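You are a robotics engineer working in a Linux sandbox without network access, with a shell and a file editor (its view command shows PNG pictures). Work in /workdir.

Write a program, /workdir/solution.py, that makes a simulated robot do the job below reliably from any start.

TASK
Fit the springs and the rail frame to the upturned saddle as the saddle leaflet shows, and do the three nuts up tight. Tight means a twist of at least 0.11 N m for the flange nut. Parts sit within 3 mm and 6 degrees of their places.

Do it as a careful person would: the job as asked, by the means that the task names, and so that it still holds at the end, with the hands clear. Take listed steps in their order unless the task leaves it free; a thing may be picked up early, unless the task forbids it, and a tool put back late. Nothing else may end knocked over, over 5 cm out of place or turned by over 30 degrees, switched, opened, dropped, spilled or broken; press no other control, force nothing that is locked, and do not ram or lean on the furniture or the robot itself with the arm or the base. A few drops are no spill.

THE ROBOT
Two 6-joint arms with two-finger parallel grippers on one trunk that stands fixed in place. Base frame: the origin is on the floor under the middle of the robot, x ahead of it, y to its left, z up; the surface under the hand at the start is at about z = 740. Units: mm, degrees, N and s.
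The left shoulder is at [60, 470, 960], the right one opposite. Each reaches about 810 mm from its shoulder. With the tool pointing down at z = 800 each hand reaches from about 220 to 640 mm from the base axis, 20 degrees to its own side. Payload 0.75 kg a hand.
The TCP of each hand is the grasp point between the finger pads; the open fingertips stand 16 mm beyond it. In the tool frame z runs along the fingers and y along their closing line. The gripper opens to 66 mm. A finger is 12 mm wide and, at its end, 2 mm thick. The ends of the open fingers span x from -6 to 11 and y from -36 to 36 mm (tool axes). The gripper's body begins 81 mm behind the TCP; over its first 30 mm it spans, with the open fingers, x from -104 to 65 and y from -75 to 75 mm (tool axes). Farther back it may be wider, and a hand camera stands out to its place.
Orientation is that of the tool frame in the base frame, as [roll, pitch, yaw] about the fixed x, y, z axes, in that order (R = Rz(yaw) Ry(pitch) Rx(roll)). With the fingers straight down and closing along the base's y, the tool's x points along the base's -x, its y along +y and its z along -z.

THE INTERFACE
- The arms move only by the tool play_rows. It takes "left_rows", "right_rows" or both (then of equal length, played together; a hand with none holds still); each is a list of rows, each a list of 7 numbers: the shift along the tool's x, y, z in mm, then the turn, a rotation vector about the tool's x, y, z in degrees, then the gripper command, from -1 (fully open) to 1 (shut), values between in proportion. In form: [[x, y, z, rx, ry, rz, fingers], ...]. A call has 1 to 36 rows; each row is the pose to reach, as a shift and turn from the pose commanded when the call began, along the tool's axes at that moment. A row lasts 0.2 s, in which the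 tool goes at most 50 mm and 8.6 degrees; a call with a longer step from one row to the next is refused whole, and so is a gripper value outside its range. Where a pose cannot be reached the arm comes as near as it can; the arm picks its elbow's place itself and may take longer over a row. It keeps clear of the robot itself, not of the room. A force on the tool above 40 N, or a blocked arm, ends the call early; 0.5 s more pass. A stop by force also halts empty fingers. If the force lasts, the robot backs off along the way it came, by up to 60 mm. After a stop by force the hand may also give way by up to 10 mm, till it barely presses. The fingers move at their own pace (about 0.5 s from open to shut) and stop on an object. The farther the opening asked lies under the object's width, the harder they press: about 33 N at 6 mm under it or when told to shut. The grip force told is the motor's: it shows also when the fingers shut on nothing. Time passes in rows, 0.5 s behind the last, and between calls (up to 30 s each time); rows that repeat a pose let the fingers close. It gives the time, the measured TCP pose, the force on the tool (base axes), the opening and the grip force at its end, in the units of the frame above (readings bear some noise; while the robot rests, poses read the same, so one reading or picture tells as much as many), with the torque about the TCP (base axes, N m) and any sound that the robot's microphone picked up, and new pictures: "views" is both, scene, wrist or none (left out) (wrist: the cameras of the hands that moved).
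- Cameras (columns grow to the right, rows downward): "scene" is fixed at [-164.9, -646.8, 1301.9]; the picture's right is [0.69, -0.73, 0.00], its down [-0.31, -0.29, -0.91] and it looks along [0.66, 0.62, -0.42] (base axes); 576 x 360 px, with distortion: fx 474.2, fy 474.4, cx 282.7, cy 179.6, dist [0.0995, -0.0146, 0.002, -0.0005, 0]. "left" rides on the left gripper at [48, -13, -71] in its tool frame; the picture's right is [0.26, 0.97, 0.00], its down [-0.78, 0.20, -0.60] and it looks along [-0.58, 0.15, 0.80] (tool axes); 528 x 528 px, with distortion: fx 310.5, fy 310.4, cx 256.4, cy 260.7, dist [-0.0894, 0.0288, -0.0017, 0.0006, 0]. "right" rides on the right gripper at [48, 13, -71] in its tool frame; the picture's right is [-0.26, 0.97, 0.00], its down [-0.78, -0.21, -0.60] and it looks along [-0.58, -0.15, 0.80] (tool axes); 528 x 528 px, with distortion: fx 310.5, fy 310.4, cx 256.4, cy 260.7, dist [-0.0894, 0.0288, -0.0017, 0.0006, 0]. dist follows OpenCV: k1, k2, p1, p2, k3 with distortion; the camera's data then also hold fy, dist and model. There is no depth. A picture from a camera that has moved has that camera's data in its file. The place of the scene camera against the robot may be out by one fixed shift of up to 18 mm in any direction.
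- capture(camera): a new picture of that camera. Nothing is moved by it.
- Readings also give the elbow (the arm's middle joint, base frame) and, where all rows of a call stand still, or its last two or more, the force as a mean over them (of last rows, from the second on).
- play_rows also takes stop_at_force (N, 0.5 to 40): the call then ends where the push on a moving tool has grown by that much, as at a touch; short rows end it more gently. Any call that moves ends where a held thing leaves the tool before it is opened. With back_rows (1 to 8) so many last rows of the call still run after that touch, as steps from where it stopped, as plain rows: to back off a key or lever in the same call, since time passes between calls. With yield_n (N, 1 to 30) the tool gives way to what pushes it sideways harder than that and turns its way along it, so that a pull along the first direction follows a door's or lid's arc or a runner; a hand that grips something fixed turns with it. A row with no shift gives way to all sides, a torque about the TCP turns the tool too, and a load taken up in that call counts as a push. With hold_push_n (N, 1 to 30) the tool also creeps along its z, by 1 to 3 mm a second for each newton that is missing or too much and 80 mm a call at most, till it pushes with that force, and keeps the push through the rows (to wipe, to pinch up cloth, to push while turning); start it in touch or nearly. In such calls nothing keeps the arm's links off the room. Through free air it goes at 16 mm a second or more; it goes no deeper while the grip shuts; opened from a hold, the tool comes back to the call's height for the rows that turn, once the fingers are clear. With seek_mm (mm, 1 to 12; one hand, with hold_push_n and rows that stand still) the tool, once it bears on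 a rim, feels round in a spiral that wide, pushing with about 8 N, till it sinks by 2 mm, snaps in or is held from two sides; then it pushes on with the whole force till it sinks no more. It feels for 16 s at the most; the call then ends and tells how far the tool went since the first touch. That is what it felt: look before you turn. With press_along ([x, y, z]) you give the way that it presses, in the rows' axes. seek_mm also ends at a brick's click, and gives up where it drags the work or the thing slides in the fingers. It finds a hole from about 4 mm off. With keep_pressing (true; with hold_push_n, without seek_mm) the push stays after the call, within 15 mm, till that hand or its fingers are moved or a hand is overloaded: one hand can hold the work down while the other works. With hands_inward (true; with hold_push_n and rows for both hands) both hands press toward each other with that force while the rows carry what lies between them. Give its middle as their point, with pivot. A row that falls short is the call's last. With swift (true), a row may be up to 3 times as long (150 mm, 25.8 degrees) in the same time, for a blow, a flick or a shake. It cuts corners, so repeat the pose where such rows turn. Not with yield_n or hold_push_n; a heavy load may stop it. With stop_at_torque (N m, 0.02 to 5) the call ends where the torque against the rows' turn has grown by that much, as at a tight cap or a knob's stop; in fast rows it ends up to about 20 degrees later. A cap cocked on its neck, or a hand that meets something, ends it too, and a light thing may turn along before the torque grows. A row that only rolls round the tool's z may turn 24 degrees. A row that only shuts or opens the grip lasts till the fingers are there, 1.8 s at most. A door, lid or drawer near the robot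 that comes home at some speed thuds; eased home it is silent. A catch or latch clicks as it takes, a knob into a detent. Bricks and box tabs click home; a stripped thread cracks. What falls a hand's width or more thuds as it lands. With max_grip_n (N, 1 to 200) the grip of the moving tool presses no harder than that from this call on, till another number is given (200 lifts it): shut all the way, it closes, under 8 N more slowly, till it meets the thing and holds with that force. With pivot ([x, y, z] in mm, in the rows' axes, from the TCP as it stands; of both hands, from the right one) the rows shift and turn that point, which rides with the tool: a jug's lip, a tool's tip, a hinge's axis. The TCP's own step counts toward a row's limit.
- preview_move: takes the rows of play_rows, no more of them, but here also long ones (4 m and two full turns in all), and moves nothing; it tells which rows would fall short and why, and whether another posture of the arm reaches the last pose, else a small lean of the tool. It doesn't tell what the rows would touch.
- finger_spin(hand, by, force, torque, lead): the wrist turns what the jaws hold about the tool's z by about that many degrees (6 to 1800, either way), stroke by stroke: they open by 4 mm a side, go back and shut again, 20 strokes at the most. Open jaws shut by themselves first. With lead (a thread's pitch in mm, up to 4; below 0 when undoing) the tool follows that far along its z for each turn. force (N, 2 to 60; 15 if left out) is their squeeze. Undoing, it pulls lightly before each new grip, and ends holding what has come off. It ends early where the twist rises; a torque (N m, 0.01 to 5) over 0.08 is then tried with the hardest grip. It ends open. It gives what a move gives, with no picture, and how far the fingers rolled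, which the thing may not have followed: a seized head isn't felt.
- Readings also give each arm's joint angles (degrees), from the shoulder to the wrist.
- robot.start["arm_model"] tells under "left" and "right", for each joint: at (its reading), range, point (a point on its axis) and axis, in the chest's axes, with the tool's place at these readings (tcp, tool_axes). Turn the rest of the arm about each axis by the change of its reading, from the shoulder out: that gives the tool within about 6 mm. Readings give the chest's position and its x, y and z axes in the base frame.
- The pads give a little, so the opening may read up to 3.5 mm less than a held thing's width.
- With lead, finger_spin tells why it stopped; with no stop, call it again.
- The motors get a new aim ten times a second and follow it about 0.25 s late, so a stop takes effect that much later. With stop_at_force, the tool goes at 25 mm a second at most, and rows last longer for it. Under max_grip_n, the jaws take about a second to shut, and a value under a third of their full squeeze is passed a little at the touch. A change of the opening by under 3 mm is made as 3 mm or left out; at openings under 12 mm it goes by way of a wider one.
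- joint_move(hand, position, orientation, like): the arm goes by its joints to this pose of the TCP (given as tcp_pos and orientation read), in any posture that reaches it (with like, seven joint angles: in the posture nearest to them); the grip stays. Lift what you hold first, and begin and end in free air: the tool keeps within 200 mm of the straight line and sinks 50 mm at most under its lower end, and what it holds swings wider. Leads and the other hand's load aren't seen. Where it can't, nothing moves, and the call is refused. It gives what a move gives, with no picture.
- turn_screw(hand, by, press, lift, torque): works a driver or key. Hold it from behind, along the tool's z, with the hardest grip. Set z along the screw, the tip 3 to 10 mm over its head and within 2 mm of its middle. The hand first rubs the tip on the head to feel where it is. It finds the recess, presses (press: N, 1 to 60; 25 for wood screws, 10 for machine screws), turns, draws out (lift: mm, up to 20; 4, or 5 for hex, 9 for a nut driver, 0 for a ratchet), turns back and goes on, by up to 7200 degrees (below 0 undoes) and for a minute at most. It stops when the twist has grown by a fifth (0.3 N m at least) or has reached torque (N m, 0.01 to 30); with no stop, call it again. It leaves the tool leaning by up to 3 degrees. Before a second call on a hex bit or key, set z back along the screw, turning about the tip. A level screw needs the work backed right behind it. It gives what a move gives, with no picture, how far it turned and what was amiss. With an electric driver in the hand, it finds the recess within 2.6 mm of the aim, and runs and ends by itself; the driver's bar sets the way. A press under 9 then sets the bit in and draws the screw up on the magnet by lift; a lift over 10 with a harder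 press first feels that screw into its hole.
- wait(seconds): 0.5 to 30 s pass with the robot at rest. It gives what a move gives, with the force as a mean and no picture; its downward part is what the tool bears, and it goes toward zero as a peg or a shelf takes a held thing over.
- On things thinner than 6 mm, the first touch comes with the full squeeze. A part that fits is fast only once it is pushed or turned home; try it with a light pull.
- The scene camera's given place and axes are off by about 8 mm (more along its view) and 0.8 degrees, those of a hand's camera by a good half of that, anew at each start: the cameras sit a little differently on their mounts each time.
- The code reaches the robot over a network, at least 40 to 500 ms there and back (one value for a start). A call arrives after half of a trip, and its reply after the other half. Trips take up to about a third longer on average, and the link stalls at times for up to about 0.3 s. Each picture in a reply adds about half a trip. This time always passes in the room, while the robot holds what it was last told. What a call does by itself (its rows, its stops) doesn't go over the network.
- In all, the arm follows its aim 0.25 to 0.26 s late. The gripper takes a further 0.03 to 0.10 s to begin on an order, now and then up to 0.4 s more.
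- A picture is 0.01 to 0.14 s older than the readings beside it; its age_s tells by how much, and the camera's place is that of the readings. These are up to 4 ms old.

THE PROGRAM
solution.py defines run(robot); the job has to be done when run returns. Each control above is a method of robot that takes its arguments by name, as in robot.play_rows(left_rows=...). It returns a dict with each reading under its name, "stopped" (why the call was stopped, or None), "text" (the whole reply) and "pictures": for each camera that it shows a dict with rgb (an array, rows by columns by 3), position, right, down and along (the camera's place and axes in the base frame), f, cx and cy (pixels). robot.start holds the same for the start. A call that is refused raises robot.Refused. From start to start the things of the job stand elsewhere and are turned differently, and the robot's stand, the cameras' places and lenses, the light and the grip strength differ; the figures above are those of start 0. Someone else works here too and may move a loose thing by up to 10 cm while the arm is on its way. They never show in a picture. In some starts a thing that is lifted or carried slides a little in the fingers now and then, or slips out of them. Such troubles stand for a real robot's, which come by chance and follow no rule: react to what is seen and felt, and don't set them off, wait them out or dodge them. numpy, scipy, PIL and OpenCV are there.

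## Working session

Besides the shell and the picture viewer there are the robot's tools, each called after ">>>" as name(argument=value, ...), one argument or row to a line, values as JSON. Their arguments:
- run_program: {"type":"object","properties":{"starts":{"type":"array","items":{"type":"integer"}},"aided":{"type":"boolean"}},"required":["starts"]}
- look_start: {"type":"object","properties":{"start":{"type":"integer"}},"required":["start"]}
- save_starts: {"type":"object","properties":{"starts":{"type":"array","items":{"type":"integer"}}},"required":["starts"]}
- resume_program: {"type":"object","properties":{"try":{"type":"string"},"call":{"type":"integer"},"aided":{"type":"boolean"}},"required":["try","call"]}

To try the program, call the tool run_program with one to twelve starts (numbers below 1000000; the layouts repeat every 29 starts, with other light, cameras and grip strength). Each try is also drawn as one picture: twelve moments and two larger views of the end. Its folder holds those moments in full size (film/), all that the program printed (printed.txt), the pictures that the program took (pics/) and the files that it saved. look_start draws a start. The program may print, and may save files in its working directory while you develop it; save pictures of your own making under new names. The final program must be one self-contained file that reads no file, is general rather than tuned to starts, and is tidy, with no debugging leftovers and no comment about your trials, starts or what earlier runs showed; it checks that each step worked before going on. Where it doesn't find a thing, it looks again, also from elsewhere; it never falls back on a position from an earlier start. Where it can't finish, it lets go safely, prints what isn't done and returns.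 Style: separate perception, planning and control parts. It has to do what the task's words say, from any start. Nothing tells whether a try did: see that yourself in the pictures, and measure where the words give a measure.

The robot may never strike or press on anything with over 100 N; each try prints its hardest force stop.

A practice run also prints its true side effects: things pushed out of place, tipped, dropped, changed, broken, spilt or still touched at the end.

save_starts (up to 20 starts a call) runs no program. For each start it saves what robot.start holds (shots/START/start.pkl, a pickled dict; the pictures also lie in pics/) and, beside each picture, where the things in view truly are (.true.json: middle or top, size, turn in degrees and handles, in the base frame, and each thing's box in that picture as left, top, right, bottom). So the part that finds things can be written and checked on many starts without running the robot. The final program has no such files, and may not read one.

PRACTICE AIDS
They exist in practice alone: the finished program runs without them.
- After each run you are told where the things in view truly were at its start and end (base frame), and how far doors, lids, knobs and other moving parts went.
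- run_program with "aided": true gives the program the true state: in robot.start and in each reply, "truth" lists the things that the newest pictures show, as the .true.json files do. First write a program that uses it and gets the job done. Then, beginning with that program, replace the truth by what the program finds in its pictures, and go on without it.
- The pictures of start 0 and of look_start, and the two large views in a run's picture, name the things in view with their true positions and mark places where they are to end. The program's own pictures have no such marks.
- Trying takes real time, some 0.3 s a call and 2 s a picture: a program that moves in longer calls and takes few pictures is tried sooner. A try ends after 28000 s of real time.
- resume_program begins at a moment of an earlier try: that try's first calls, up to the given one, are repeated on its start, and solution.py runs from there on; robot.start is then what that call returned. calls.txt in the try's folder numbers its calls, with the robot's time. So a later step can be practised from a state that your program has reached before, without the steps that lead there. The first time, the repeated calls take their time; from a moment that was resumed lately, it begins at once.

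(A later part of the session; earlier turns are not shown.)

```bash
cd /workdir; cat src/30_picture.py src/40_kit.py
```

```text
class Body:
    """Solids that move as one. Its pose is None while its place is unknown."""

    def __init__(self, solids, where=None):
        self.solids, self.pose = solids, where
        self.sharp = solids[0].look != COIL     # whether its outline is fine enough to steer by

    def outline(self, eye):
        local = carry(inverse(self.pose), eye)
        pieces = [solid.outline(local) for solid in self.solids]
        looks = np.repeat([solid.look for solid in self.solids], [len(points) for points, _ in pieces])
        points, normals = (np.concatenate(column) for column in zip(*pieces))
        return carry(self.pose, points), normals @ self.pose[:3, :3].T, looks

    def strikes(self, eye, rays):
        local, turned = carry(inverse(self.pose), eye), rays @ self.pose[:3, :3]
        return [(solid.look, solid.strike(local, turned)) for solid in self.solids]

    def surface(self):
        points, radii = (np.concatenate(column) for column in zip(*(solid.surface() for solid in self.solids)))
        return carry(self.pose, points), radii

    def at(self, where):
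        return Body(self.solids, where)


# ======================================================================================
# Perception: pictures, their edges, and poses fitted to the edges
# ======================================================================================


class Picture:
    """A hand camera's picture. Its pose (x right, y down, z along the view) is set from outside."""

    def __init__(self, data):
        self.size = np.array(np.shape(data["rgb"])[1::-1])
        self.focal = np.array([data["f"], data.get("fy", data["f"])], float)
        self.centre = np.array([data["cx"], data["cy"]], float)
        self.dist = np.array(data.get("dist", np.zeros(5)), float)
        self.pose = np.eye(4)
        self.free = np.ones(self.size[::-1], bool)      # where the fingers are not
        self.wood, self.evidence = 0.4, {}              # the warmth of the board in it; layers made from that
        red, green, blue = cv2.split(cv2.GaussianBlur(np.asarray(data["rgb"], np.float32), (0, 0), 0.6))
        self.bright, self.blue = (red + green) / 2 + 12, blue + 12

    @property
    def eye(self):
        return self.pose[:3, 3]

    @cached_property
    def warm(self):
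        """High on brass, middling on wood and leather, low on iron and steel, in light and shade alike."""
        return np.log(self.bright / self.blue)

    def coil_layers(self, width):
        """With gaps of that many pixels closed: the warmth, and the depth of the fine pattern."""
        brush = cv2.getStructuringElement(cv2.MORPH_ELLIPSE, (int(width) | 1,) * 2)
        level = np.log(self.bright + 12)
        pattern = cv2.morphologyEx(level, cv2.MORPH_CLOSE, brush) - cv2.morphologyEx(level, cv2.MORPH_OPEN, brush)
        return cv2.morphologyEx(self.warm, cv2.MORPH_OPEN, brush), pattern

    def project(self, points):
        """Pixels of points; points that are not well ahead of the lens land far outside."""
        local = (np.asarray(points, float) - self.eye) @ self.pose[:3, :3]
        depth = np.maximum(local[..., 2], 1e-3)
        x, y = local[..., 0] / depth, local[..., 1] / depth
        r2 = x * x + y * y
        ahead = r2 < 2.6
        x, y, r2 = np.where(ahead, x, 0), np.where(ahead, y, 0), np.where(ahead, r2, 0)
        k1, k2, p1, p2, k3 = self.dist
        gain = 1 + r2 * (k1 + r2 * (k2 + r2 * k3))
        bent = np.stack([x * gain + 2 * p1 * x * y + p2 * (r2 + 2 * x * x),
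                         y * gain + 2 * p2 * x * y + p1 * (r2 + 2 * y * y)], -1)
        return np.where(ahead[..., None], bent * self.focal + self.centre, -1e4)

    def rays(self, pixels):
        matrix = np.array([[self.focal[0], 0, self.centre[0]], [0, self.focal[1], self.centre[1]], [0, 0, 1]])
        flat = cv2.undistortPointsIter(np.asarray(pixels, float).reshape(-1, 1, 2), matrix, self.dist,
                                       None, None, (cv2.TERM_CRITERIA_COUNT, 12, 0)).reshape(-1, 2)
        return unit(np.c_[flat, np.ones(len(flat))]) @ self.pose[:3, :3].T

    def framed(self, pixels, border=4):
        return np.all((pixels >= border) & (pixels < self.size - 1 - border), -1)

    def shows(self, pixels):
        column, row = np.moveaxis(np.clip(np.rint(pixels), 0, self.size - 1).astype(int), -1, 0)
        return self.framed(pixels) & self.free[row, column]

    @staticmethod
    def sample(layer, pixels):
        pixels = pixels.astype(np.float32)
        return cv2.remap(layer, pixels[..., 0], pixels[..., 1], cv2.INTER_LINEAR, borderMode=cv2.BORDER_REPLICATE)

    def edge_strength(self, pixels, looks, grain):
        """Along each row of pixels (half a grain apart, going outward): how much it looks like that edge."""
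        def slope(layer, relative):
            values = self.sample(layer, pixels)
            return (values[:, 2:] - values[:, :-2]) / (cv2.blur(values, (21, 1))[:, 1:-1] + 8 if relative else 1)

        def soft(layer):
            return cv2.GaussianBlur(layer, (0, 0), 0.7 * grain)

        rise = coil = wire = slope(self.bright, True)
        warming = rise - slope(self.blue, True)
        contrast = 0.3 * np.abs(rise)
        if np.any((looks == COIL) | (looks == WIRE)):
            warmth, pattern = self.coil_layers(np.clip(7 * grain, 7, 25))
            coil = 1.5 * slope(soft(warmth), False) - 0.4 * slope(soft(pattern), False)
            shine = np.log(self.sample(soft(self.blue), pixels) + 20)
            wire = 0.5 * (shine - cv2.blur(shine, (15, 1)))[:, 1:-1]
        return np.choose(looks[:, None], [rise, -rise, warming + 0.4 * rise + 0.5 * contrast,
                                          1.3 * warming + contrast * np.clip(1 + 40 * warming, 0, 1),
                                          -1.3 * warming + contrast * np.clip(1 - 40 * warming, 0, 1),
                                          coil, wire, rise, np.abs(rise)])


class Edges:
    """Outline points in one picture, each with the edges found across it."""

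    CANDIDATES, FAINTEST, CLEAR = 3, 0.02, 0.07

    def __init__(self, picture, points, normals, looks, owners=None):
        self.picture, self.points, self.normals, self.looks, self.owners = picture, points, normals, looks, owners
        self.pixels = picture.project(points)
        across = (picture.project(points + 0.05 * normals) - self.pixels) / 0.05
        scale, rough = np.maximum(np.linalg.norm(across, axis=1), 1e-3), (looks == COIL) | (looks == WIRE)
        self.grain = max(1.0, 0.9 * np.median(scale[rough])) if rough.any() else 1.0    # springs have no fine outline
        self.scale = scale / np.where(rough, self.grain, 1.0)
        self.across = across / self.scale[:, None]

    def search(self, reach):
        """The offsets of the strongest edges within reach (pixels), and the trust in each."""
        if not len(self.points):
            return np.zeros((2, 0, self.CANDIDATES))
        steps = np.arange(-2 * reach - 8, 2 * reach + 9) / 2
        strength = self.picture.edge_strength(self.pixels[:, None] + steps[:, None] * self.across[:, None],
                                              self.looks, self.grain)
        strength = cv2.GaussianBlur(strength, (5, 1), 1.0)[:, 6:-6]
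        before, here, after = strength[:, :-2], strength[:, 1:-1], strength[:, 2:]
        peaks = np.where((here >= before) & (here > after) & (here > self.FAINTEST), here, 0)
        places = steps[8:-8] + 0.25 * (after - before) / np.maximum(2 * here - before - after, 1e-9)
        best = np.argsort(-peaks, axis=1)[:, :self.CANDIDATES]
        strengths = np.take_along_axis(peaks, best, 1)
        trust = np.minimum(strengths / self.CLEAR, 1) * np.sqrt(strengths / np.maximum(strengths[:, :1], 1e-6))
        return np.where(strengths > 0, np.take_along_axis(places, best, 1), 1e3), trust

    def brightness(self, offset):
        """The mean brightness that many pixels outside the outline."""
        return self.picture.sample(self.picture.bright, (self.pixels + offset * self.across)[None]).mean()

    def slopes(self, centre):
        """Pixels that the outline moves per mm of shift and per degree of turn about centre."""
        return self.scale[:, None] * np.c_[self.normals, np.radians(np.cross(self.points - centre, self.normals))]


def clear_edges(picture, bodies, others):
    """The bodies' outlines where they are in the picture, unhidden and not inside their own body."""
    outlines = [body.outline(picture.eye) for body in bodies]
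    owners = np.repeat(np.arange(len(bodies)), [len(outline[0]) for outline in outlines])
    points, normals, looks = (np.concatenate(column) for column in zip(*outlines))
    keep = np.flatnonzero(picture.shows(picture.project(points)))
    depth = np.linalg.norm(points[keep] - picture.eye, axis=1)
    beside = points[keep] + normals[keep] * (0.7 + 2.0 * depth / picture.focal[0])[:, None]
    rays, clear = unit(beside - picture.eye), np.ones(len(keep), bool)
    for index, body in enumerate(list(bodies) + list(others)):
        for look, struck in body.strikes(picture.eye, rays):
            alike = (looks[keep] == look) & (look != LIGHT) & ((owners[keep] == index) | (look == COIL))
            behind = (struck > depth - 0.5) | ((looks[keep] >= WIRE) & (owners[keep] == index))
            clear &= behind & ~(alike & np.isfinite(struck))
    against_room = (rays[:, 2] > -0.25) & (looks[keep] < COIL)      # the room may be of any colour
    looks[keep[against_room]] = CREASE
    keep = keep[clear]
    return Edges(picture, points[keep], normals[keep], looks[keep], owners[keep])


class Fit:
    """The poses near `starts` whose outlines lie best on edges.

    sight(*poses) gives pairs of Edges and their slopes; the columns of `spread` are one-sigma twists.
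    share: the part of the outline that lies on an edge; count: its points; covariance: of the twists.
    """

    GUESSES, POINT_WEIGHT = 500, 0.7

    def __init__(self, sight, starts, spread):
        self.sight, self.starts, self.spread = sight, starts, spread
        self.steps, self.information = np.zeros(spread.shape[1]), np.eye(spread.shape[1])
        self.share, self.count = 0.0, 0
        reach = self._look(None)
        if reach > 5:
            self._search(reach)
            self._look(5)
        for tolerances in ((3.0, 2.0, 1.5), (1.2, 1.0, 1.0)):
            if self.count:
                self.steps = self._descend(self.steps, tolerances)
                self._look(4)
        if self.count:
            self.steps = self._descend(self.steps, (1.0, 1.0))
            self.share = float(np.mean(self._match(self.steps[None], 1.5)[1]))
        self.pose = self.poses[0]
        self.covariance = spread @ np.linalg.inv(self.information) @ spread.T
        self.support = self.share * self.count

    @property
    def poses(self):
        return [nudged(start, twist) for start, twist in zip(self.starts, (self.spread @ self.steps).reshape(-1, 6))]

    def _look(self, reach):
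        self.origin = self.steps
        views = self.sight(*self.poses)
        self.slopes = np.concatenate([slopes for _, slopes in views]) @ self.spread
        self.count = len(self.slopes)
        if not self.count:
            return 0
        reach = reach or int(np.clip(2.5 * np.percentile(np.linalg.norm(self.slopes, axis=1), 85) + 1, 4, 40))
        self.offsets, self.trust = np.concatenate([edges.search(reach) for edges, _ in views], 1)
        return reach

    def _match(self, steps, tolerance, every=1):
        misses = self.offsets[::every] - ((steps - self.origin) @ self.slopes[::every].T)[..., None]
        weights = self.trust[::every] / (1 + (misses / tolerance) ** 2) ** 2
        best = np.argmax(weights, -1)[..., None]
        return np.take_along_axis(misses, best, -1)[..., 0], np.take_along_axis(weights, best, -1)[..., 0]

    def _descend(self, steps, tolerances):
        for tolerance in tolerances:
            misses, weights = (row[0] for row in self._match(steps[None], tolerance))
            weights = weights * self.POINT_WEIGHT / tolerance ** 2
            self.information = np.eye(len(steps)) + self.slopes.T @ (self.slopes * weights[:, None])
            steps = steps + np.linalg.solve(self.information, self.slopes.T @ (weights * misses) - steps)
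        return steps

    def _search(self, reach):
        guesses = np.random.default_rng(0).normal(0, 1.15, (self.GUESSES, len(self.steps)))
        guesses[0] = 0
        wide = 1.5 + reach / 6
        scores = self._match(guesses, wide, 1 + self.count // 250)[1].sum(1)
        tolerances = np.geomspace(wide, 1.5, 7)
        ends = np.array([self._descend(guess, tolerances) for guess in guesses[np.argsort(-scores)[:8]]])
        self.steps = ends[np.argmax(self._match(ends, 2.0)[1].sum(1) - 0.5 * np.sum(ends ** 2, 1))]


def fit_body(body, pictures, others, spread):
    def sight(where):
        views = [clear_edges(picture, [body.at(where)], others) for picture in pictures]
        return [(edges, edges.slopes(where[:3, 3])) for edges in views]

    return Fit(sight, [body.pose], spread)


# ======================================================================================
# The kit. Places are in the board's frame: its origin is the middle of its top, y runs
# from the saddle's nose to its rear
# ======================================================================================

TABLE_Z, BOARD_THICKNESS = 740.0, 9.0
BOARD_HALF = np.array([150.0, 370.0])
TABLE_CORNER = np.array([-205.0, 430.0])
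STAND_FRONT, STAND_TOP = 175.0, 825.0       # of the robot's own stand, in the base frame
SADDLE_ON_BOARD = flat_pose(-25, 4, 0)
STUD_TIPS = np.array([(-60, 76, 112.2), (60, 76, 112.2), (0, -94.1, 82.0)])     # in the saddle's frame
PLATE_TOP = 23.2
PLATE = mirrored([(0, 67.9), (60.1, 49.9), (82, 55.8), (86.1, 82), (66, 104), (0, 113.9)])
RIM = [(0, -126.5), (11, -123.5), (18.2, -115), (21, -102), (22.4, -81), (25.2, -59), (31.2, -35.4), (43.1, -10),
       (57, 7.3), (78.4, 28.4), (92, 48), (97.2, 66.5), (94.1, 88), (80, 107.8), (59.6, 118.8), (34.3, 124.9),
       (0, 127.3)]
FRAME_ON_POSTS = flat_pose(-40, -241, 35.5)
FRAME_EYES = np.array([(-60, 76, 0), (60, 76, 0), (0, -94.1, -26.6)])
TUBE = np.array([0, -7.1, 25.1])
FRAME_LYING = pose((0, 0, 14.5), turn(9.5 * X_AXIS))
LEAN = 14.5     # of a large spring that stands with one side on the board and the other on the table
NUT_FLATS, NUT_LEAD = 13.0, 1.25
NUT_SLIDES, NUT_SEATS = 7.3, 15.4       # how far below a stud's tip a nut meets the thread, and its seat


def saddle_body():
    solids = [Skirt(RIM, 28.1, 2.5), Prism(PLATE, 21.2, PLATE_TOP, IRON),
              Prism(box(-15, 15, -114.1, -72.2), 21.5, 22.7, IRON), Disc(0, -94.1, 7, 23, 30, STEEL, edges=())]
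    solids += [Disc(x, y, 2.65, 24.2, 24.7, BRASS) for x, y in mirrored([(0, 103.8), (28, 99.8), (10, -110.1)])]
    solids += [Disc(x, y, 4, 30, z - 18, STEEL, edges=()) for x, y, z in STUD_TIPS]
    solids += [Disc(x, y, 4, z - 18, z, STEEL, rounding=0.8, edges=("top", "flank")) for x, y, z in STUD_TIPS]
    return Body(solids, SADDLE_ON_BOARD)


def board_body():
    x, y = BOARD_HALF
    solids = [Prism(box(-x, x, -y, y), -BOARD_THICKNESS, 0, LIGHT, edges=("top",), step=5)]
    solids += [Disc(x - 25, y + 5, 7.3, 0, 24.5, LIGHT, rounding=1.0, edges=("top",))
               for x, y in mirrored([(108.5, 57), (61.8, 130), (38.6, -59.3), (0, -139.8)])]
    solids += [Disc(x, y, 8, 0, z, DARK, edges=("flank",)) for x, y, z in carry(FRAME_ON_POSTS, FRAME_EYES)]
    return Body(solids, np.eye(4))


def surroundings():
    """Points and radii of what is not drawn: the low seats of the parts, the leaflet and what lies beyond it."""
    def patch(xs, ys, z, radius):
        return [(x, y, z, radius) for x in xs for y in ys]

    seats = patch((-95, -20), (190, 330), 6, 11) + patch((56, 63, 70, 77, 84), (253, 317), 6, 4)
    seats += patch((75,), (-177, -239, -301), 6, 7)
    leaflet = [(176 + 0.53 * z, y, z - 9, 10) for z in range(0, 300, 12) for y in range(-490, -59, 14)]
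    beyond = patch(range(200, 300, 14), range(-40, 410, 14), 45, 10) + patch(range(90, 300, 14), range(-560, -499, 14), 30, 10)
    return np.array(seats + leaflet + beyond, float)


def floor_height(points):
    on_board = np.all(np.abs(points[..., :2]) < BOARD_HALF + 1, -1)
    on_table = (points[..., 0] > TABLE_CORNER[0] - 8) & (points[..., 1] < TABLE_CORNER[1] + 8)
    return np.where(on_board, 0.0, np.where(on_table, -BOARD_THICKNESS, -200.0))


def frame_solids():
    bends = np.array([(56.5, 63.6, 1.2), (46.4, 47.3, 2.8), (21.1, 23.7, 2.7), (21.1, -36.4, 2.2),
                      (9.6, -67.4, -23.8), (3.5, -87.7, -22.6)])
    solids = [Rod(a * (side, 1, 1), b * (side, 1, 1), 3.0, IRON) for side in (-1, 1) for a, b in zip(bends, bends[1:])]
    solids += [Disc(x, y, radius, z, z + 3, IRON, bore=5.5, rounding=0.5, edges=("rim", "bore"))
               for (x, y, z), radius in zip(FRAME_EYES, (11.1, 11.1, 13.1))]
    solids += [Prism(box(x, x + 10.5, -18.7, 4.1), -2, 12.4, STEEL, rounding=1.0) for x in (-24.2, 13.7)]
    return solids + [Disc(0, TUBE[1], 14.4, -4, TUBE[2], STEEL, bore=11.3, rounding=0.4, edges=("top",))]


def hexagon(flats):
    return circle(6)[:, :2] * flats / np.sqrt(3)


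def ring_probes(radius, heights, count=10):
    return np.concatenate([circle(count) * radius + z * Z_AXIS for z in heights])


class Kind:
    """A sort of part. Its own frame has z up, as it is fitted.

    period: the yaw after which it looks the same (0: round); evidence: the picture layer that shows it;
    inside and outside: points where that layer should and should not show something.
    """

    def __init__(self, name, solids, period, evidence, inside, outside, least_score=0.45, least_share=0.5):
        self.name, self.solids, self.period = name, solids, period
        self.least_score, self.least_share = least_score, least_share
        self.evidence, self.inside, self.outside = evidence, np.array(inside, float), np.array(outside, float)
        points, radii = Body(solids, np.eye(4)).surface()
        self.height = float(np.max(points[:, 2] + radii))
        self.radius = float(np.max(np.linalg.norm(points[:, :2], axis=1) + radii))


def cup_kind(name, spigot_up):
    flange, spigot = (0, 3) if spigot_up else (6, 0)
    solids = [Disc(0, 0, 21, flange, flange + 3, IRON, bore=4.5),
              Disc(0, 0, 12.8, spigot, spigot + 6, IRON, bore=4.5),
              Ring(0, 0, 21, flange, flange + 3, CREASE, side=1), Ring(0, 0, 4.5, 0, 9, HOLE, side=-1, step=1.0)]
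    solids += [Ring(0, 0, 12.7, 0, 9, CREASE, side=1)] if spigot_up else []
    return Kind(name, solids, 0, "plain grey", np.r_[ring_probes(17, [4]), ring_probes(10, [6], 5)], ring_probes(27, [4]))


def spring_kind(name, radius, height):
    """Its outline is a little inside its true size, because the chrome mirrors the wood at its edges."""
    levels = np.linspace(4, height - 2, 4)
    solids = [Disc(0, 0, radius - 0.4, 1.7, height + 0.2, COIL, bore=radius - 4.5, rounding=2.0, edges=("rim", "flank")),
              Ring(0, 0, radius - 2.5, 1, height - 1, WIRE)]
    kind = Kind(name, solids, 0, "coil", ring_probes(radius - 3, levels, 8), ring_probes(radius + 7, levels, 8), 0.25, 0.3)
    kind.radius, kind.height = radius, height
    return kind


def brace_kind():
    solids = [Disc(x, 0, 10.8, 0, 4, STEEL, bore=5.0, rounding=0.4, edges=("top",)) for x in (-60, 60)]
    solids.append(Prism(box(-53, 53, -8, 8), 0, 4, STEEL, rounding=0.4, edges=("top",)))
    line = np.linspace(-50, 50, 9)
    return Kind("cross brace", solids, 180, "plain grey",
                [(x, y, 4) for x in line for y in (-4, 4)] + [(x, y, 4) for x in (-61, 61) for y in (-8, 8)],
                [(x, y, 3) for x in line for y in (-14, 14)] + [(x, y, 3) for x in (-77, 77) for y in (-3, 0, 3)])


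def frame_kind():
    solids = frame_solids()
    rails = np.concatenate([solid.line[2::5] for solid in solids if isinstance(solid, Rod)])
    eyes = np.concatenate([eye + circle(4) * 8.5 for eye in FRAME_EYES])
    beside = np.r_[rails + 10 * X_AXIS, rails - 10 * X_AXIS]
    beside = beside[np.linalg.norm(beside[:, None, :2] - np.r_[rails, [TUBE]][:, :2], axis=2).min(1) > 8]
    return Kind("rail frame", solids, 360, "grey", np.r_[rails, eyes, [(-19, -7, 12), (19, -7, 12)]], beside, 0.15)


LOWER_CUP, UPPER_CUP = cup_kind("lower spring cup", True), cup_kind("upper spring cup", False)
LARGE_SPRING, NOSE_SPRING = spring_kind("large spring", 19.8, 60), spring_kind("nose spring", 11.8, 40.5)
FRAME, BRACE = frame_kind(), brace_kind()
NUT = Kind("flange nut", [Disc(0, 0, 9, 0, 2, BRASS, bore=4, step=1.0),
                          Prism(hexagon(NUT_FLATS), 2, 11, BRASS, rounding=0.3, step=1.0)],
           60, "brass", ring_probes(5, [3, 9], 6), ring_probes(15, [6]))


EYES = {BRACE: [(-60, 0, 0), (60, 0, 0)],        # with how much later than the others each meets its stud
        FRAME: np.c_[FRAME_EYES[:, :2], FRAME_EYES[:, 2] + STUD_TIPS[0, 2] - STUD_TIPS[:, 2]]}
SEATS = {LOWER_CUP: [(-95, 190, 8), (-20, 190, 8)], UPPER_CUP: [(-95, 330, 4), (-20, 330, 4)], BRACE: [(70, 285, 9)],
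         NUT: [(75, -177, 8), (75, -239, 8), (75, -301, 8)], FRAME: [tuple(FRAME_ON_POSTS[:3, 3])]}


def support_height(kind, point):
    """The height at which a part of that kind rests there: on its seat, the board or the table."""
    seats = [z for x, y, z in SEATS.get(kind, ()) if length(point[:2] - (x, y)) < 5]
    return seats[0] if seats else float(floor_height(point))


class Part(Body):
    def __init__(self, kind, where):
        super().__init__(kind.solids, where)
        self.kind, self.place = kind, None      # place: its pose in the saddle's frame, once it is fitted
        self.doubtful = False                   # whether it was only just made out

    @property
    def middle(self):
        return carry(self.pose, self.kind.height / 2 * Z_AXIS)

    @property
    def top(self):
        return carry(self.pose, self.kind.height * Z_AXIS)

    @property
    def lying(self):
        return abs(self.pose[2, 2]) < 0.7

    def like_poses(self):
        """The poses that it may be taken to have: a spring is the same end for end."""
        flipped = self.pose @ pose((0, 0, self.kind.height), turn(180 * Y_AXIS))
        return [self.pose, flipped] if self.lying and not self.sharp else [self.pose]


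class Step:
    """A part and its place in the saddle's frame.

    gates: the heights over that place at which it has to pass over something, the highest first;
    drop: the height at which it is let go.
    """

    def __init__(self, kind, stud, z, collar=None, drop=0.0):
        x, y, tip = STUD_TIPS[stud]
        self.kind, self.drop, self.tried = kind, drop, False
        self.place = pose({FRAME: (0, 0, z), BRACE: (0, y, z)}.get(kind, (x, y, z)))
        self.gates = [tip - z] + ([collar] if collar else [])
        self.name = kind.name if kind.period > 60 else f"{kind.name} on the {('near', 'far', 'nose')[stud]} stud"


def leaflet_steps():
    """The parts in the order in which the leaflet puts them on."""
    rear = (1, 0)
    return ([Step(LOWER_CUP, stud, PLATE_TOP, drop=4.8) for stud in rear]
            + [Step(LARGE_SPRING, stud, 26.3, collar=6.0) for stud in rear]
            + [Step(UPPER_CUP, stud, 80.2) for stud in rear]
            + [Step(NOSE_SPRING, 2, 22.7, collar=7.3), Step(FRAME, 0, 89.2), Step(BRACE, 0, 92.2)]
            + [Step(NUT, stud, STUD_TIPS[stud, 2] - NUT_SLIDES) for stud in (*rear, 2)])


# ======================================================================================
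# The hand, in the tool's frame
# ======================================================================================

FULL_OPENING = 66.0
FINGERTIP = np.array([4.7, 0.0, 15.7])      # midway between the ends of the two fingers
MOUNTS = {"left": pose((48.2, -12.8, -71), turn((-31.16, -23.98, 72.43))),
          "right": pose((48.2, 12.8, -71), turn((-25.68, -33.36, 100.79)))}
FINGER_CORNERS = [np.array(corners, float) for corners in (      # y counts from the finger's tip outward
    [(10.2, 0.2, 15.7), (-0.8, 0.1, 15.6), (10, 3, 15.7), (-0.8, 3, 15.6),
     (-26, 7, -53), (22, 5.5, -42), (20.5, 26, -40), (-24, 28, -53)],
    [(x, y, z) for y in (5.5, 23.5)
     for x, z in ((22, -40), (27.5, -44), (29.5, -49), (28, -55), (21, -59), (21, -70), (-26, -70), (-26, -53))])]
FINGER_HULLS = [Hull(corners) for corners in FINGER_CORNERS]
FINGER_RIDGES = np.array([[(9.1, 0.23, 15.72), (0.3, 0.13, 15.6)], [(-1.2, 0.24, 14.4), (-19.8, 5.39, -37.2)],
                          [(9.6, 3.75, 12.6), (16.4, 17.67, -20.5)]])


class Hand:
    """The gripper's body as convex pieces. Its camera stands to one side, `sign` along y."""

    BLOCKS = (((-26, 26), (-75, 75), (-79, -100)), ((-28, 20), (-23, 23), (-100, -140)),
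              ((-36, 36), (-36, 36), (-140, -220)), ((-105, -30), (-27, 27), (-90, -138)))

    def __init__(self, sign):
        camera = list(itertools.product((46, 65), (6, 23), (-69, -88))) + [(22, 9, -86), (22, 2, -86), (22, 5, -94)]
        self.pieces = [np.array(list(itertools.product(*spans)), float) for spans in self.BLOCKS]
        self.pieces.append(np.array(camera, float) * (1, sign, 1))
        self.hulls = [Hull(corners) for corners in self.pieces]
        self.corners = np.concatenate(self.pieces)


HANDS = {"left": Hand(-1), "right": Hand(1)}


def finger_frames(opening):
    """Maps from the tool's frame to each finger's."""
    return [(np.array([1, side, 1]), np.array([0, opening / 2, 0])) for side in (1, -1)]


def free_of_fingers(picture, mount, opening):
    """Where the picture is not covered by the fingers."""
    columns, rows = picture.size // 4
    grid = np.stack(np.meshgrid(np.arange(columns), np.arange(rows)), -1).reshape(-1, 2) * 4 + 1.5
    rays = picture.rays(grid) @ picture.pose[:3, :3] @ mount[:3, :3].T
    hidden = np.zeros(len(rays), bool)
    for mirror, shift in finger_frames(opening):
        for hull in FINGER_HULLS:
            hidden |= hull.hides(mount[:3, 3] * mirror - shift, rays * mirror, 0.6)
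    mask = cv2.resize(hidden.reshape(rows, columns).astype(np.uint8), tuple(picture.size), interpolation=cv2.INTER_NEAREST)
    return cv2.dilate(mask, np.ones((9, 9))) == 0


def finger_edges(picture, mount, opening):
    picture = copy.copy(picture)
    picture.pose, outlines = mount, []
    for mirror, shift in finger_frames(opening):
        ridges = (FINGER_RIDGES + shift) * mirror
        for start, end in ridges:
            line = along(start, end, 1.2)
            outlines.append(grazing(line, unit(end - start), line - ridges.mean((0, 1)), picture.eye, 0))
    points, normals = (np.concatenate(column) for column in zip(*outlines))
    keep = picture.framed(picture.project(points))
    return Edges(picture, points[keep], normals[keep], np.full(keep.sum(), IRON))


def fit_mount(side, views):
    """The camera's pose in the tool's frame, from pictures of the open fingers (with their openings).

    The fingers have creases that pass for their outline, but only the outline has the light scene beyond it.
    """
    def sight(mount):
        outlines = [finger_edges(picture, mount, opening) for picture, opening in views]
        return [(edges, -edges.slopes(mount[:3, 3])) for edges in outlines]

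    def contrast(mount):
        return np.mean([edges.brightness(3) - edges.brightness(-3) for edges, _ in sight(mount)])

    spread = np.diag([3, 3, 3, 0.3, 0.3, 0.3])
    return max((Fit(sight, [MOUNTS[side] @ pose(depth * Z_AXIS)], spread).pose for depth in range(-18, 19, 6)), key=contrast)
```

```bash
cd /workdir; cat src/50_kinematics.py src/60_scene.py
```

```text
# ======================================================================================
# The arm as a linkage, and how far it truly is from where its motors read
# ======================================================================================


def spin(axis, angle):
    cos, sin = np.cos(np.radians(angle)), np.sin(np.radians(angle))
    a, b = (axis + 1) % 3, (axis + 2) % 3
    matrix = np.zeros(np.shape(angle) + (3, 3))
    matrix[..., axis, axis] = 1
    matrix[..., a, a], matrix[..., a, b], matrix[..., b, a], matrix[..., b, b] = cos, -sin, sin, cos
    return matrix


def read_pose(reply, side):
    angles = Rotation.from_euler("xyz", reply[side + "_orientation"], degrees=True)
    return pose(reply[side + "_tcp_pos"], angles.as_matrix())


class Linkage:
    """Joints: waist, shoulder, elbow, forearm roll, wrist pitch and tool roll; all zero is stretched out."""

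    AXES, LISTED = (2, 1, 1, 0, 1, 0), [0, 1, 3, 4, 5, 6]
    TOOL = np.array([[0, 0, 1], [0, 1, 0], [-1, 0, 0]], float)

    def __init__(self, start, side):
        model = start["arm_model"][side]
        chest = pose(start["chest position"], np.array(start["chest axes"], float).T)
        points, tcp = carry(chest, model["point"])[self.LISTED], carry(chest, model["tcp"])
        self.shoulder = points[1]
        upper, fore, hand = (length(a - b) for a, b in ((points[2], points[1]), (points[4], points[2]),
                                                        (tcp, points[4])))
        self.links = (0.0, upper, fore, 0.0, hand, 0.0)
        joints = self.solve(read_pose(start, side))
        axes = np.array(model["axis"], float)[self.LISTED] @ chest[:3, :3].T
        signs = np.sign(np.sum(axes * self.chain(joints)[2], 1))
        travel = np.array(model["range"], float)[self.LISTED] - np.array(model["at"])[self.LISTED, None]
        self.low, self.high = np.sort(joints[:, None] + signs[:, None] * travel, 1).T

    def chain(self, joints):
        """The tool's pose, and a point and the direction of each joint's axis."""
        rotation, place, points, axes = np.eye(3), self.shoulder, [], []
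        for axis, angle, link in zip(self.AXES, joints, self.links):
            points.append(place)
            axes.append(rotation[:, axis])
            rotation = rotation @ spin(axis, angle)
            place = place + link * rotation[:, 0]
        return pose(place, rotation @ self.TOOL), np.array(points), np.array(axes)

    def tool(self, joints):
        return self.chain(joints)[0]

    def solve(self, tools):
        """The joints for a pose or a stack of poses; beyond reach the elbow is straight."""
        _, upper, fore, _, hand, _ = self.links
        x, y, z = (tools[..., :3, 3] - hand * tools[..., :3, 2] - self.shoulder).T
        elbow = np.arccos(np.clip((x * x + y * y + z * z - upper ** 2 - fore ** 2) / (2 * upper * fore), -1, 1))
        lift = np.arctan2(z, np.hypot(x, y)) + np.arctan2(fore * np.sin(elbow), upper + fore * np.cos(elbow))
        waist, shoulder, elbow = np.degrees([np.arctan2(y, x), -lift, elbow])
        rest = spin(1, -shoulder - elbow) @ spin(2, -waist) @ tools[..., :3, :3] @ self.TOOL.T
        wrist = np.degrees([np.arctan2(rest[..., 1, 0], -rest[..., 2, 0]), np.arccos(np.clip(rest[..., 0, 0], -1, 1)),
                            np.arctan2(rest[..., 0, 1], rest[..., 0, 2])])
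        return np.array([waist, shoulder, elbow, *wrist]).T


class ArmErrors:
    """A Kalman filter from motor readings to the camera's true pose on the board.

    Its states: each joint's fixed offset, each joint's wandering offset, a twist of the arm's base
    and a twist of the camera's mount.
    """

    OFFSET, WANDER, BASE, MOUNT = (slice(6 * k, 6 * k + 6) for k in range(4))
    OFFSET_SIGMA = np.array([1.5, 1.0, 1.0, 3.0, 2.5, 3.0])
    WANDER_SIGMA = np.array([0.12, 0.15, 0.2, 0.3, 0.3, 0.3])
    BASE_SIGMA = np.array([15.0, 15.0, 3.0, 0.1, 0.1, 2.0])
    MOUNT_SIGMA = np.array([3.0, 3.0, 3.0, 0.4, 0.4, 0.4])
    PICTURE_SIGMA = np.array([0.05, 0.05, 0.05, 0.02, 0.02, 0.02])

    def __init__(self, linkage, mount, base):
        self.linkage, self.mount, self.base = linkage, mount, base
        self.offset, self.wander = np.zeros(6), np.zeros(6)
        self.covariance = np.diag(np.r_[self.OFFSET_SIGMA, self.WANDER_SIGMA, self.BASE_SIGMA, self.MOUNT_SIGMA] ** 2)

    def camera(self, joints):
        return self.base @ self.linkage.tool(joints + self.offset + self.wander) @ self.mount

    def joints_for(self, camera):
        return self.linkage.solve(inverse(self.base) @ camera @ inverse(self.mount)) - self.offset - self.wander

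    def moved(self, change):
        """A move makes the wandering offsets less sure; what they were is kept for the short run."""
        way = length(change[:3]) + 0.3 * length(change[3:])
        kept = np.exp(-way / 60 - 0.02 - 0.04 * np.minimum(np.abs(change) / 0.3, 1))
        self.wander = self.wander * kept
        fade = np.ones(24)
        fade[self.WANDER] = kept
        self.covariance *= np.outer(fade, fade)
        self.covariance[self.WANDER, self.WANDER] += np.diag((1 - kept ** 2) * self.WANDER_SIGMA ** 2)

    def doubting_base(self, shift, angle):
        """A copy that allows for a board that has been pushed."""
        errors = copy.copy(self)
        errors.covariance = self.covariance.copy()
        errors.covariance[self.BASE, self.BASE] += np.diag([shift, shift, 0, 0, 0, angle]) ** 2
        return errors

    def _slopes(self, joints):
        tool, points, axes = self.linkage.chain(joints + self.offset + self.wander)
        tool, points, axes = self.base @ tool, carry(self.base, points), axes @ self.base[:3, :3].T
        eye = carry(tool, self.mount[:3, 3])
        by_joint = np.c_[np.radians(np.cross(axes, eye - points)), axes].T
        by_base = np.eye(6)
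        by_base[:3, 3:] = np.radians(np.cross(np.eye(3), eye)).T
        return np.c_[by_joint, by_joint, by_base, np.kron(np.eye(2), tool[:3, :3])]

    def spread(self, joints):
        slopes = self._slopes(joints)
        return np.linalg.cholesky(slopes @ self.covariance @ slopes.T + np.diag(self.PICTURE_SIGMA ** 2))

    def learn(self, joints, fit):
        prior = (fit.spread @ fit.spread.T)[:6, :6]
        gain = self.covariance @ self._slopes(joints).T @ np.linalg.inv(prior)
        step = gain @ (fit.spread @ fit.steps)[:6]
        self.covariance = self.covariance - gain @ (prior - fit.covariance[:6, :6]) @ gain.T
        self.offset, self.wander = self.offset + step[self.OFFSET], self.wander + step[self.WANDER]
        self.base = nudged(np.eye(4), step[self.BASE]) @ self.base
        self.mount = nudged(self.mount, step[self.MOUNT])
        rest = twist_between(self.camera(joints), fit.pose)
        self.base = shifted(self.base, rest[:3])


# ======================================================================================
# Perception: finding the saddle and the parts, and keeping track of them
# ======================================================================================

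Sighting = namedtuple("Sighting", "pose share count")
STANDING_SPRING_SHARE = 0.43    # of its outline; a spring on its side can pass for a standing one up to this


def evidence_layer(picture, name, gap=7):
    """From 0 to 1, how much each pixel looks like grey metal, brass, or coils up to `gap` pixels apart."""
    if (name, gap) not in picture.evidence:
        if name == "brass":
            layer = (picture.warm - picture.wood - 0.08) / 0.2
        elif name == "grey":
            layer = (picture.wood - picture.warm - 0.06) / 0.14
        else:
            warmth, pattern = picture.coil_layers(gap)
            busy = np.clip((cv2.blur(pattern, (5, 5)) - 0.08) / 0.12, 0, 1)
            grey = np.clip((picture.wood - warmth - 0.06) / 0.14, 0, 1)
            layer = grey * (busy if name == "coil" else 1 - 0.6 * busy)
        picture.evidence[name, gap] = np.clip(layer, 0, 1).astype(np.float32)
    return picture.evidence[name, gap]


class Map:
    """What some pictures show over a rectangle of the board's plane, level by level."""

    CELL, LEVEL, MARGIN = 2.0, 3.0, 56

    def __init__(self, pictures, low, high):
        self.pictures, self.low, self.levels = pictures, np.asarray(low, float), {}
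        self.shape = np.ceil(np.subtract(high, low) / self.CELL).astype(int)
        cells = np.stack(np.meshgrid(*(np.arange(-self.MARGIN, n + self.MARGIN) for n in self.shape), indexing="ij"), -1)
        self.grid = self.low + self.CELL * cells

    def level(self, name, z):
        key = name, round(z / self.LEVEL)
        if key not in self.levels:
            points = np.dstack([self.grid, np.full(self.grid.shape[:2], key[1] * self.LEVEL)])
            total, weight = np.zeros((2, *points.shape[:2]), np.float32)
            for picture in self.pictures:
                pixels = picture.project(points)
                nearness = picture.shows(pixels) * (200 / np.linalg.norm(points - picture.eye, axis=-1)) ** 2
                total += nearness * picture.sample(evidence_layer(picture, name), pixels)
                weight += nearness
            self.levels[key] = total / np.maximum(weight, 1e-6), (weight > 0).astype(np.float32)
        return self.levels[key]

    def _mean(self, name, probes):
        total, seen = np.zeros((2, *self.shape), np.float32)
        for x, y, z in probes:
            i, j = np.clip(np.rint(np.array([x, y]) / self.CELL).astype(int) + self.MARGIN, 0, 2 * self.MARGIN)
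            values, shown = self.level(name, z)
            total += values[i:i + self.shape[0], j:j + self.shape[1]]
            seen += shown[i:i + self.shape[0], j:j + self.shape[1]]
        return total / np.maximum(seen, 0.75 * len(probes))

    def peaks(self, name, inside, outside, attitudes, count, apart):
        """The best poses, with their scores, among the attitudes shifted anywhere in the rectangle."""
        scores = np.array([self._mean(name, carry(attitude, inside)) - self._mean(name, carry(attitude, outside))
                           for attitude in attitudes])
        which, best = scores.argmax(0), scores.max(0)
        places = self.grid[self.MARGIN:-self.MARGIN, self.MARGIN:-self.MARGIN]
        found = []
        for _ in range(count):
            cell = np.unravel_index(best.argmax(), best.shape)
            found.append((float(best[cell]), shifted(attitudes[which[cell]], np.r_[places[cell], 0])))
            best[np.linalg.norm(places - places[cell], axis=-1) < apart] = -1
        return found


def saddle_guesses(picture):
    """Poses of the saddle that would explain a picture whose own pose is as the motors read it."""
    plate = Prism(PLATE, 0, 0, IRON)
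    grid = np.array([(x, y, PLATE_TOP) for x in range(-72, 73, 12) for y in range(62, 110, 9)], float)
    core = np.all([plate.covers(grid + shift) for shift in circle(6) * 4], 0)
    nose = [(x, y, PLATE_TOP) for x in (-11, 11) for y in (-104, -92, -79)]
    leather = [(x, y, PLATE_TOP) for x, y in mirrored([(0, 57), (20, 51), (40, 45), (60, 40), (0, 30), (0, 0), (0, -30),
                                                       (0, -60), (30, 120), (60, 115), (85, 98), (96, 70), (25, -90)])]
    picture.wood = float(np.median(picture.warm[picture.free]))
    seen = Map([picture], picture.eye[:2] - (120, 380), picture.eye[:2] + (380, 380))
    attitudes = [flat_pose(0, 0, TABLE_Z + BOARD_THICKNESS, yaw) for yaw in np.arange(-30, 31, 3)]
    return seen.peaks("grey", np.r_[grid[core], nose], np.array(leather), attitudes, 6, 14)


class Scene:
    """What is known of the board, the saddle and the parts."""

    LOW, HIGH = -BOARD_HALF - (75, 60), BOARD_HALF + (45, 60)
    SLIDES = np.eye(6)[:, [0, 1, 5]]
    BARE_WOOD = np.array([(x, y, 0) for x in range(-140, 141, 14) for y in range(-360, 361, 14)
                          if abs(y) > 140 or abs(x + 25) > 65 + 0.5 * max(y + 20, 0)], float)

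    def __init__(self):
        self.board, self.saddle = board_body(), saddle_body()
        self.loose, self.fitted = [], []
        self.shunned = []       # pairs of an arm and a pose of its tool at which a move has failed
        self.surroundings, self.saddle_doubt = surroundings(), np.diag([0.5, 0.5, 0.2]) ** 2

    def bodies(self, but=None):
        return [body for body in [self.board, self.saddle] + self.loose + self.fitted if body is not but]

    def obstacles(self, but=None):
        """Balls (x, y, z, radius) that cover everything standing on the table."""
        return np.concatenate([self.surroundings] + [np.c_[body.surface()] for body in self.bodies(but)])

    def in_saddle(self, points):
        return self.saddle.solids[0].outer.covers(carry(inverse(self.saddle.pose), points))

    def judge_wood(self, picture, otherwise):
        pixels = picture.project(self.BARE_WOOD)
        pixels = pixels[picture.shows(pixels)]
        picture.wood = float(np.median(picture.sample(picture.warm, pixels[None]))) if len(pixels) > 25 else otherwise

    def locate_camera(self, picture, spread, held=lambda camera: []):
        """Fits the camera's pose and, with it, where the saddle has slid to between its pegs."""
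        def sight(camera, saddle):
            picture.pose = camera
            riding = [self.saddle.at(saddle)] + [part.at(saddle @ part.place) for part in self.fitted if part.sharp]
            lying = [body for body in [self.board] + self.loose if body.sharp]
            edges = clear_edges(picture, riding + lying, [body for body in self.bodies() if not body.sharp] + held(camera))
            return [(edges, np.c_[-edges.slopes(picture.eye),
                                  edges.slopes(saddle[:3, 3]) * (edges.owners < len(riding))[:, None]])]

        start = picture.pose
        fit = Fit(sight, [start, self.saddle.pose], block_diag(spread, self.SLIDES @ np.linalg.cholesky(self.saddle_doubt)))
        picture.pose = start
        return fit

    def follow_saddle(self, fit):
        self.saddle.pose = fit.poses[1]
        for part in self.fitted:
            part.pose = self.saddle.pose @ part.place
        self.saddle_doubt = self.SLIDES.T @ fit.covariance[6:, 6:] @ self.SLIDES + np.diag([0.15, 0.15, 0.06]) ** 2

    def add_fitted(self, part, place):
        """A nut keeps the yaw that it was seen to have."""
        yaw = bearing((inverse(self.saddle.pose) @ part.pose)[:3, 0]) if part.kind is NUT else 0.0
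        part.place = place @ flat_pose(0, 0, 0, yaw)
        part.pose = self.saddle.pose @ part.place
        self.fitted.append(part)

    def saddle_touched(self):
        self.saddle_doubt = self.saddle_doubt + np.diag([1.2, 1.2, 0.6]) ** 2

    def refit(self, part, pictures, shift=2.0, rise=1.0, tilt=1.0, yaw=4.0):
        """The part's pose from pictures, near where it is thought to be."""
        spread = np.diag([shift, shift, rise, tilt, tilt, yaw if part.kind.period else 0.0])
        if part.lying:
            spread[5, 5] = yaw
        middle = carry(part.pose, (0, 0, part.kind.height / 2)) - part.pose[:3, 3]
        spread[:3] += np.radians(np.cross(middle, spread[3:].T)).T
        return fit_body(part, pictures, self.bodies(but=part), spread)

    def pin_down(self, part, pictures, doubt):
        """As refit, but a part that rests in one of the usual ways is put just so: a picture tells depth poorly."""
        if part.lying and not part.sharp:
            return find_lying_spring(part, pictures)
        best = free = self.refit(part, pictures, doubt, doubt / 2, doubt / 2 + 0.5, doubt)
        shift, best_share = 1.5 if part.sharp else 3.0, 0.0
        spread = self.SLIDES * (shift, shift, 3.0 if part.kind.period else 0.0)
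        for where in resting_poses(Part(part.kind, free.pose), pictures[0].eye):
            rise, tilt = abs(where[2, 3] - free.pose[2, 3]), angle_between(where[:3, 2], free.pose[:3, 2])
            needed = 0.6 if not part.sharp else 0.8 if rise < 4 and tilt < 7 else 0.92
            if rise < 15 and tilt < (17 if part.sharp else 28):
                fit = fit_body(part.at(where), pictures, self.bodies(but=part), spread)
                if fit.share > max(best_share, needed * free.share):
                    best, best_share = fit, fit.share
        return best

    def find_on_saddle(self, part, pictures):
        """The pose of a part near where it ought to be on the saddle; None if the pictures do not show it there."""
        kind = part.kind
        if kind is LOWER_CUP:
            return part.pose if shows_rings(part, pictures[0], self.saddle) else None
        fit = self.refit(part, pictures, *((1.5, 3.0, 3.0, 20.0 if kind is NUT else 1.0) if part.sharp else (3.0, 5.0, 4.0)))
        if (fit.share + filling(Part(kind, fit.pose), pictures)) / 2 < 1.2 * kind.least_share:
            return None
        miss = Part(kind, fit.pose).middle - part.middle
        centred_by_collar = not part.sharp and abs(miss[2]) < 3 and length(miss[:2]) < 7
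        return part.pose if centred_by_collar else fit.pose

    def discover(self, kinds, pictures, low, high, wanted):
        """Adds to the loose parts up to `wanted` of these look-alike kinds that the pictures show in a rectangle."""
        kind, seen, found = kinds[0], Map(pictures, low, high), []
        for attitudes in resting_attitudes(kind):
            peaks = seen.peaks(kind.evidence, kind.inside, kind.outside, attitudes, wanted + 6, kind.radius / 2 + 8)
            guesses = [(score, Part(kind, where)) for score, where in peaks if score > kind.least_score]
            guesses = [guess for guess in guesses if not self.overlaps(guess[1])]
            for score, part in guesses[:wanted + (3 if kind.evidence == "coil" else 1)]:
                views = best_views(part, pictures)
                if views and kind is LOWER_CUP and not shows_spigot(part, views):
                    part = Part(UPPER_CUP, part.pose)
                if views and part.kind in kinds:
                    if not part.lying:
                        part.pose = self.refit(part, views, 4.0, 4.0, 5.0, 20.0 if kind is NUT else 5.0).pose
                    fit = self.pin_down(part, views, 3.0)
                    part.pose = fit.pose
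                    if fit.count >= 25 and fit.share > part.kind.least_share:
                        share = min(fit.share, STANDING_SPRING_SHARE + 0.02) if part.lying else fit.share
                        part.doubtful = share < part.kind.least_share + (0.05 if part.sharp else 0.25)
                        found.append((share + (0.5 if part.sharp else 0.1) * score, part))
        added = []
        for _, part in sorted(found, key=lambda entry: -entry[0]):
            if len(added) < wanted and not self.overlaps(part):
                added.append(part)
                self.loose.append(part)
        return added

    def overlaps(self, part):
        """Whether something known stands where the part would be."""
        core = carry(part.pose, part.kind.inside)
        studs = carry(self.saddle.pose, STUD_TIPS)
        plate = carry(self.saddle.pose, [(x, y, 0) for x in range(-72, 73, 12) for y in (66, 80, 94)])
        posts = np.array([solid.centre for solid in self.board.solids if isinstance(solid, Disc)])
        if part.kind is not FRAME and np.linalg.norm((np.r_[studs, plate, posts] - core.mean(0))[:, :2], axis=1).min() < 11:
            return True
        for other in self.loose + self.fitted:
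            gaps = np.linalg.norm((core[:, None] - carry(other.pose, other.kind.inside))[..., :2], axis=2).min(1)
            middle = length((core.mean(0) - carry(other.pose, other.kind.inside).mean(0))[:2])
            if np.mean(gaps < 6) > 0.5 or (other.kind.period == 0 and middle < other.kind.radius):
                return True
        return False


def filling(part, pictures):
    """How much of the part's body looks like its metal."""
    values = []
    for picture in pictures:
        pixels = picture.project(carry(part.pose, part.kind.inside))
        values += list(picture.sample(evidence_layer(picture, part.kind.evidence), pixels[None])[0, picture.shows(pixels)])
    return float(np.mean(values)) if len(values) > 4 else 0.0


def shows_spigot(cup, pictures):
    """Whether a cup has the ring of a spigot on its upper side; the other side is quite plain."""
    spokes = circle(32)[:, None] * np.arange(8.5, 18.1, 0.5)[:, None] + 7 * Z_AXIS
    marks = [0.0]
    for picture in pictures:
        pixels = picture.project(carry(cup.pose, spokes))
        values = cv2.blur(np.log(picture.sample(picture.bright, pixels)), (1, 3))[picture.shows(pixels).all(1)]
        plain = np.linspace(values[:, :3].mean(1), values[:, -3:].mean(1), values.shape[1]).T
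        marks += list(np.abs(values - plain).max(1))
    return np.median(marks) > 0.055


def find_lying_spring(spring, pictures):
    """A spring on its side mirrors the table at its flanks, so it is found by the band of lights along its back."""
    kind = spring.kind
    middle, axis = carry(spring.pose, kind.height / 2 * Z_AXIS), unit(spring.pose[:3, 2] * (1, 1, 0))
    grid = np.array(list(itertools.product(np.linspace(-1, 1, 31), np.linspace(-1, 1, 15))))
    band, share, count = np.all(np.abs(grid) < (0.75, 0.45), 1), 0.0, 0
    layers = [evidence_layer(picture, "coil", int(np.clip(2100 / length(picture.eye - middle), 7, 21))) for picture in pictures]
    for _ in range(5):
        middle[2] = floor_height(middle) + kind.radius
        offsets = grid * (kind.height / 2 + 6, kind.radius + 3) @ np.array([axis, np.cross(Z_AXIS, axis)])
        shown, weights = np.zeros((2, len(grid)))
        for picture, layer in zip(pictures, layers):
            pixels = picture.project(middle + offsets + 0.3 * kind.radius * Z_AXIS)
            shown += picture.shows(pixels)
            weights += picture.shows(pixels) * picture.sample(layer, pixels[None])[0]
        weights /= np.maximum(shown, 1)
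        share, count = 0.6 * weights[band].sum() / max(np.count_nonzero(shown[band]), 1), np.count_nonzero(shown)
        if np.mean(shown[band] > 0) < 0.97 or share < 0.1:
            break
        middle += np.average(offsets, 0, weights)
        longest = np.linalg.eigh(np.cov(offsets.T, aweights=weights))[1][:, -1]
        axis = longest * np.sign(longest @ axis)
    rotation = turn(swing(spring.pose[:3, 2], axis)) @ spring.pose[:3, :3]
    return Sighting(pose(middle - axis * kind.height / 2, rotation), share, count)


def shows_rings(cup, picture, saddle):
    """Whether the faint rims of a lower cup stand out on the plate, which is of the same iron."""
    contrasts = []
    for radius, z in ((21.0, 3.0), (12.8, 9.0)):
        spokes = carry(cup.pose, circle(48)[:, None] * (radius + np.linspace(-3.75, 3.75, 31))[:, None] + z * Z_AXIS)
        pixels, sights = picture.project(spokes), spokes[:, 15] - picture.eye
        hidden = [struck < np.linalg.norm(sights, axis=1) - 12 for _, struck in saddle.strikes(picture.eye, unit(sights))]
        clear = picture.shows(pixels).all(1) & ~np.any(hidden, 0)
        values = np.log(picture.sample(picture.bright, pixels))
        slopes = np.abs(cv2.blur(values[:, 2:] - values[:, :-2], (1, 3)))[clear]
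        contrasts.append(np.median(slopes[:, 10:19].max(1) / (np.median(slopes, 1) + 0.002)) if clear.sum() > 10 else 0.0)
    return np.mean(contrasts) > max(1.7, 330 / length(picture.eye - cup.pose[:3, 3]))


def sits(where, place):
    """Whether a part is at its place, as far as a picture can tell."""
    miss = twist_between(where, place)
    return length(miss[:2]) < 3.5 and abs(miss[2]) < 3.5 and angle_between(where[:3, 2], place[:3, 2]) < 6


def resting_poses(part, eye):
    """Poses of rest that look like the part's own from the eye: square on a support, or leaning off the board's edge."""
    kind = part.kind
    mark = kind.height * (0.5 if part.sharp else 1.0) * Z_AXIS      # the point of it that is seen best
    sight, upright = carry(part.pose, mark) - eye, turn(swing(part.pose[:3, 2], Z_AXIS)) @ part.pose[:3, :3]

    def on_sight(rotation, z):
        """The flatter the line of sight, the less a change of height is put down to a slide along it."""
        place, way = eye + sight - rotation @ mark, unit(sight)
        place += (z - place[2]) * way[2] / (way[2] ** 2 + 0.25 ** 2) * way
        return pose((*place[:2], z), rotation)

    def overhang(where):
        return np.r_[where[:2, 3] - np.clip(where[:2, 3], -BOARD_HALF, BOARD_HALF), 0]

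    for z in {z for _, _, z in SEATS.get(kind, ())} | (set() if kind is FRAME else {0.0, -BOARD_THICKNESS}):
        where = on_sight(upright, z)
        if support_height(kind, where[:3, 3]) == z and (z >= 0 or length(overhang(where)) > kind.radius - 3):
            yield where
    if kind is LARGE_SPRING:
        away = unit(overhang(on_sight(upright, -6)))
        where = on_sight(turn(LEAN * np.cross(Z_AXIS, away)) @ upright, kind.radius * np.sin(np.radians(LEAN)) - BOARD_THICKNESS)
        if 5 < length(overhang(where)) < kind.radius + 3:
            yield where


def resting_attitudes(kind):
    """Groups of poses, over the origin, in which a part of that kind may lie."""
    if kind is FRAME:
        return [[flat_pose(0, 0, 0, yaw) @ FRAME_LYING for yaw in range(0, 360, 3)], [pose((0, 0, FRAME_ON_POSTS[2, 3]))]]
    if kind.evidence == "coil":
        on_side = pose((-kind.height / 2, 0, kind.radius - 3), turn(90 * Y_AXIS))
        return [[pose((0, 0, z)) for z in (0, -BOARD_THICKNESS)], [flat_pose(0, 0, 0, yaw) @ on_side for yaw in range(0, 180, 15)]]
    yaws = range(0, 180, 4) if kind is BRACE else [0]
    return [[flat_pose(0, 0, z, yaw) for yaw in yaws for z in (0, 7)]]


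def best_views(part, pictures, count=3):
    """The pictures that show the most of a part, and largest."""
    points = carry(part.pose, part.kind.inside)
    shares = [np.mean(picture.shows(picture.project(points))) for picture in pictures]
    worth = [share ** 2 / length(picture.eye - points.mean(0)) for share, picture in zip(shares, pictures)]
    return [pictures[k] for k in np.argsort(worth)[::-1][:count] if shares[k] > 0.45]
```

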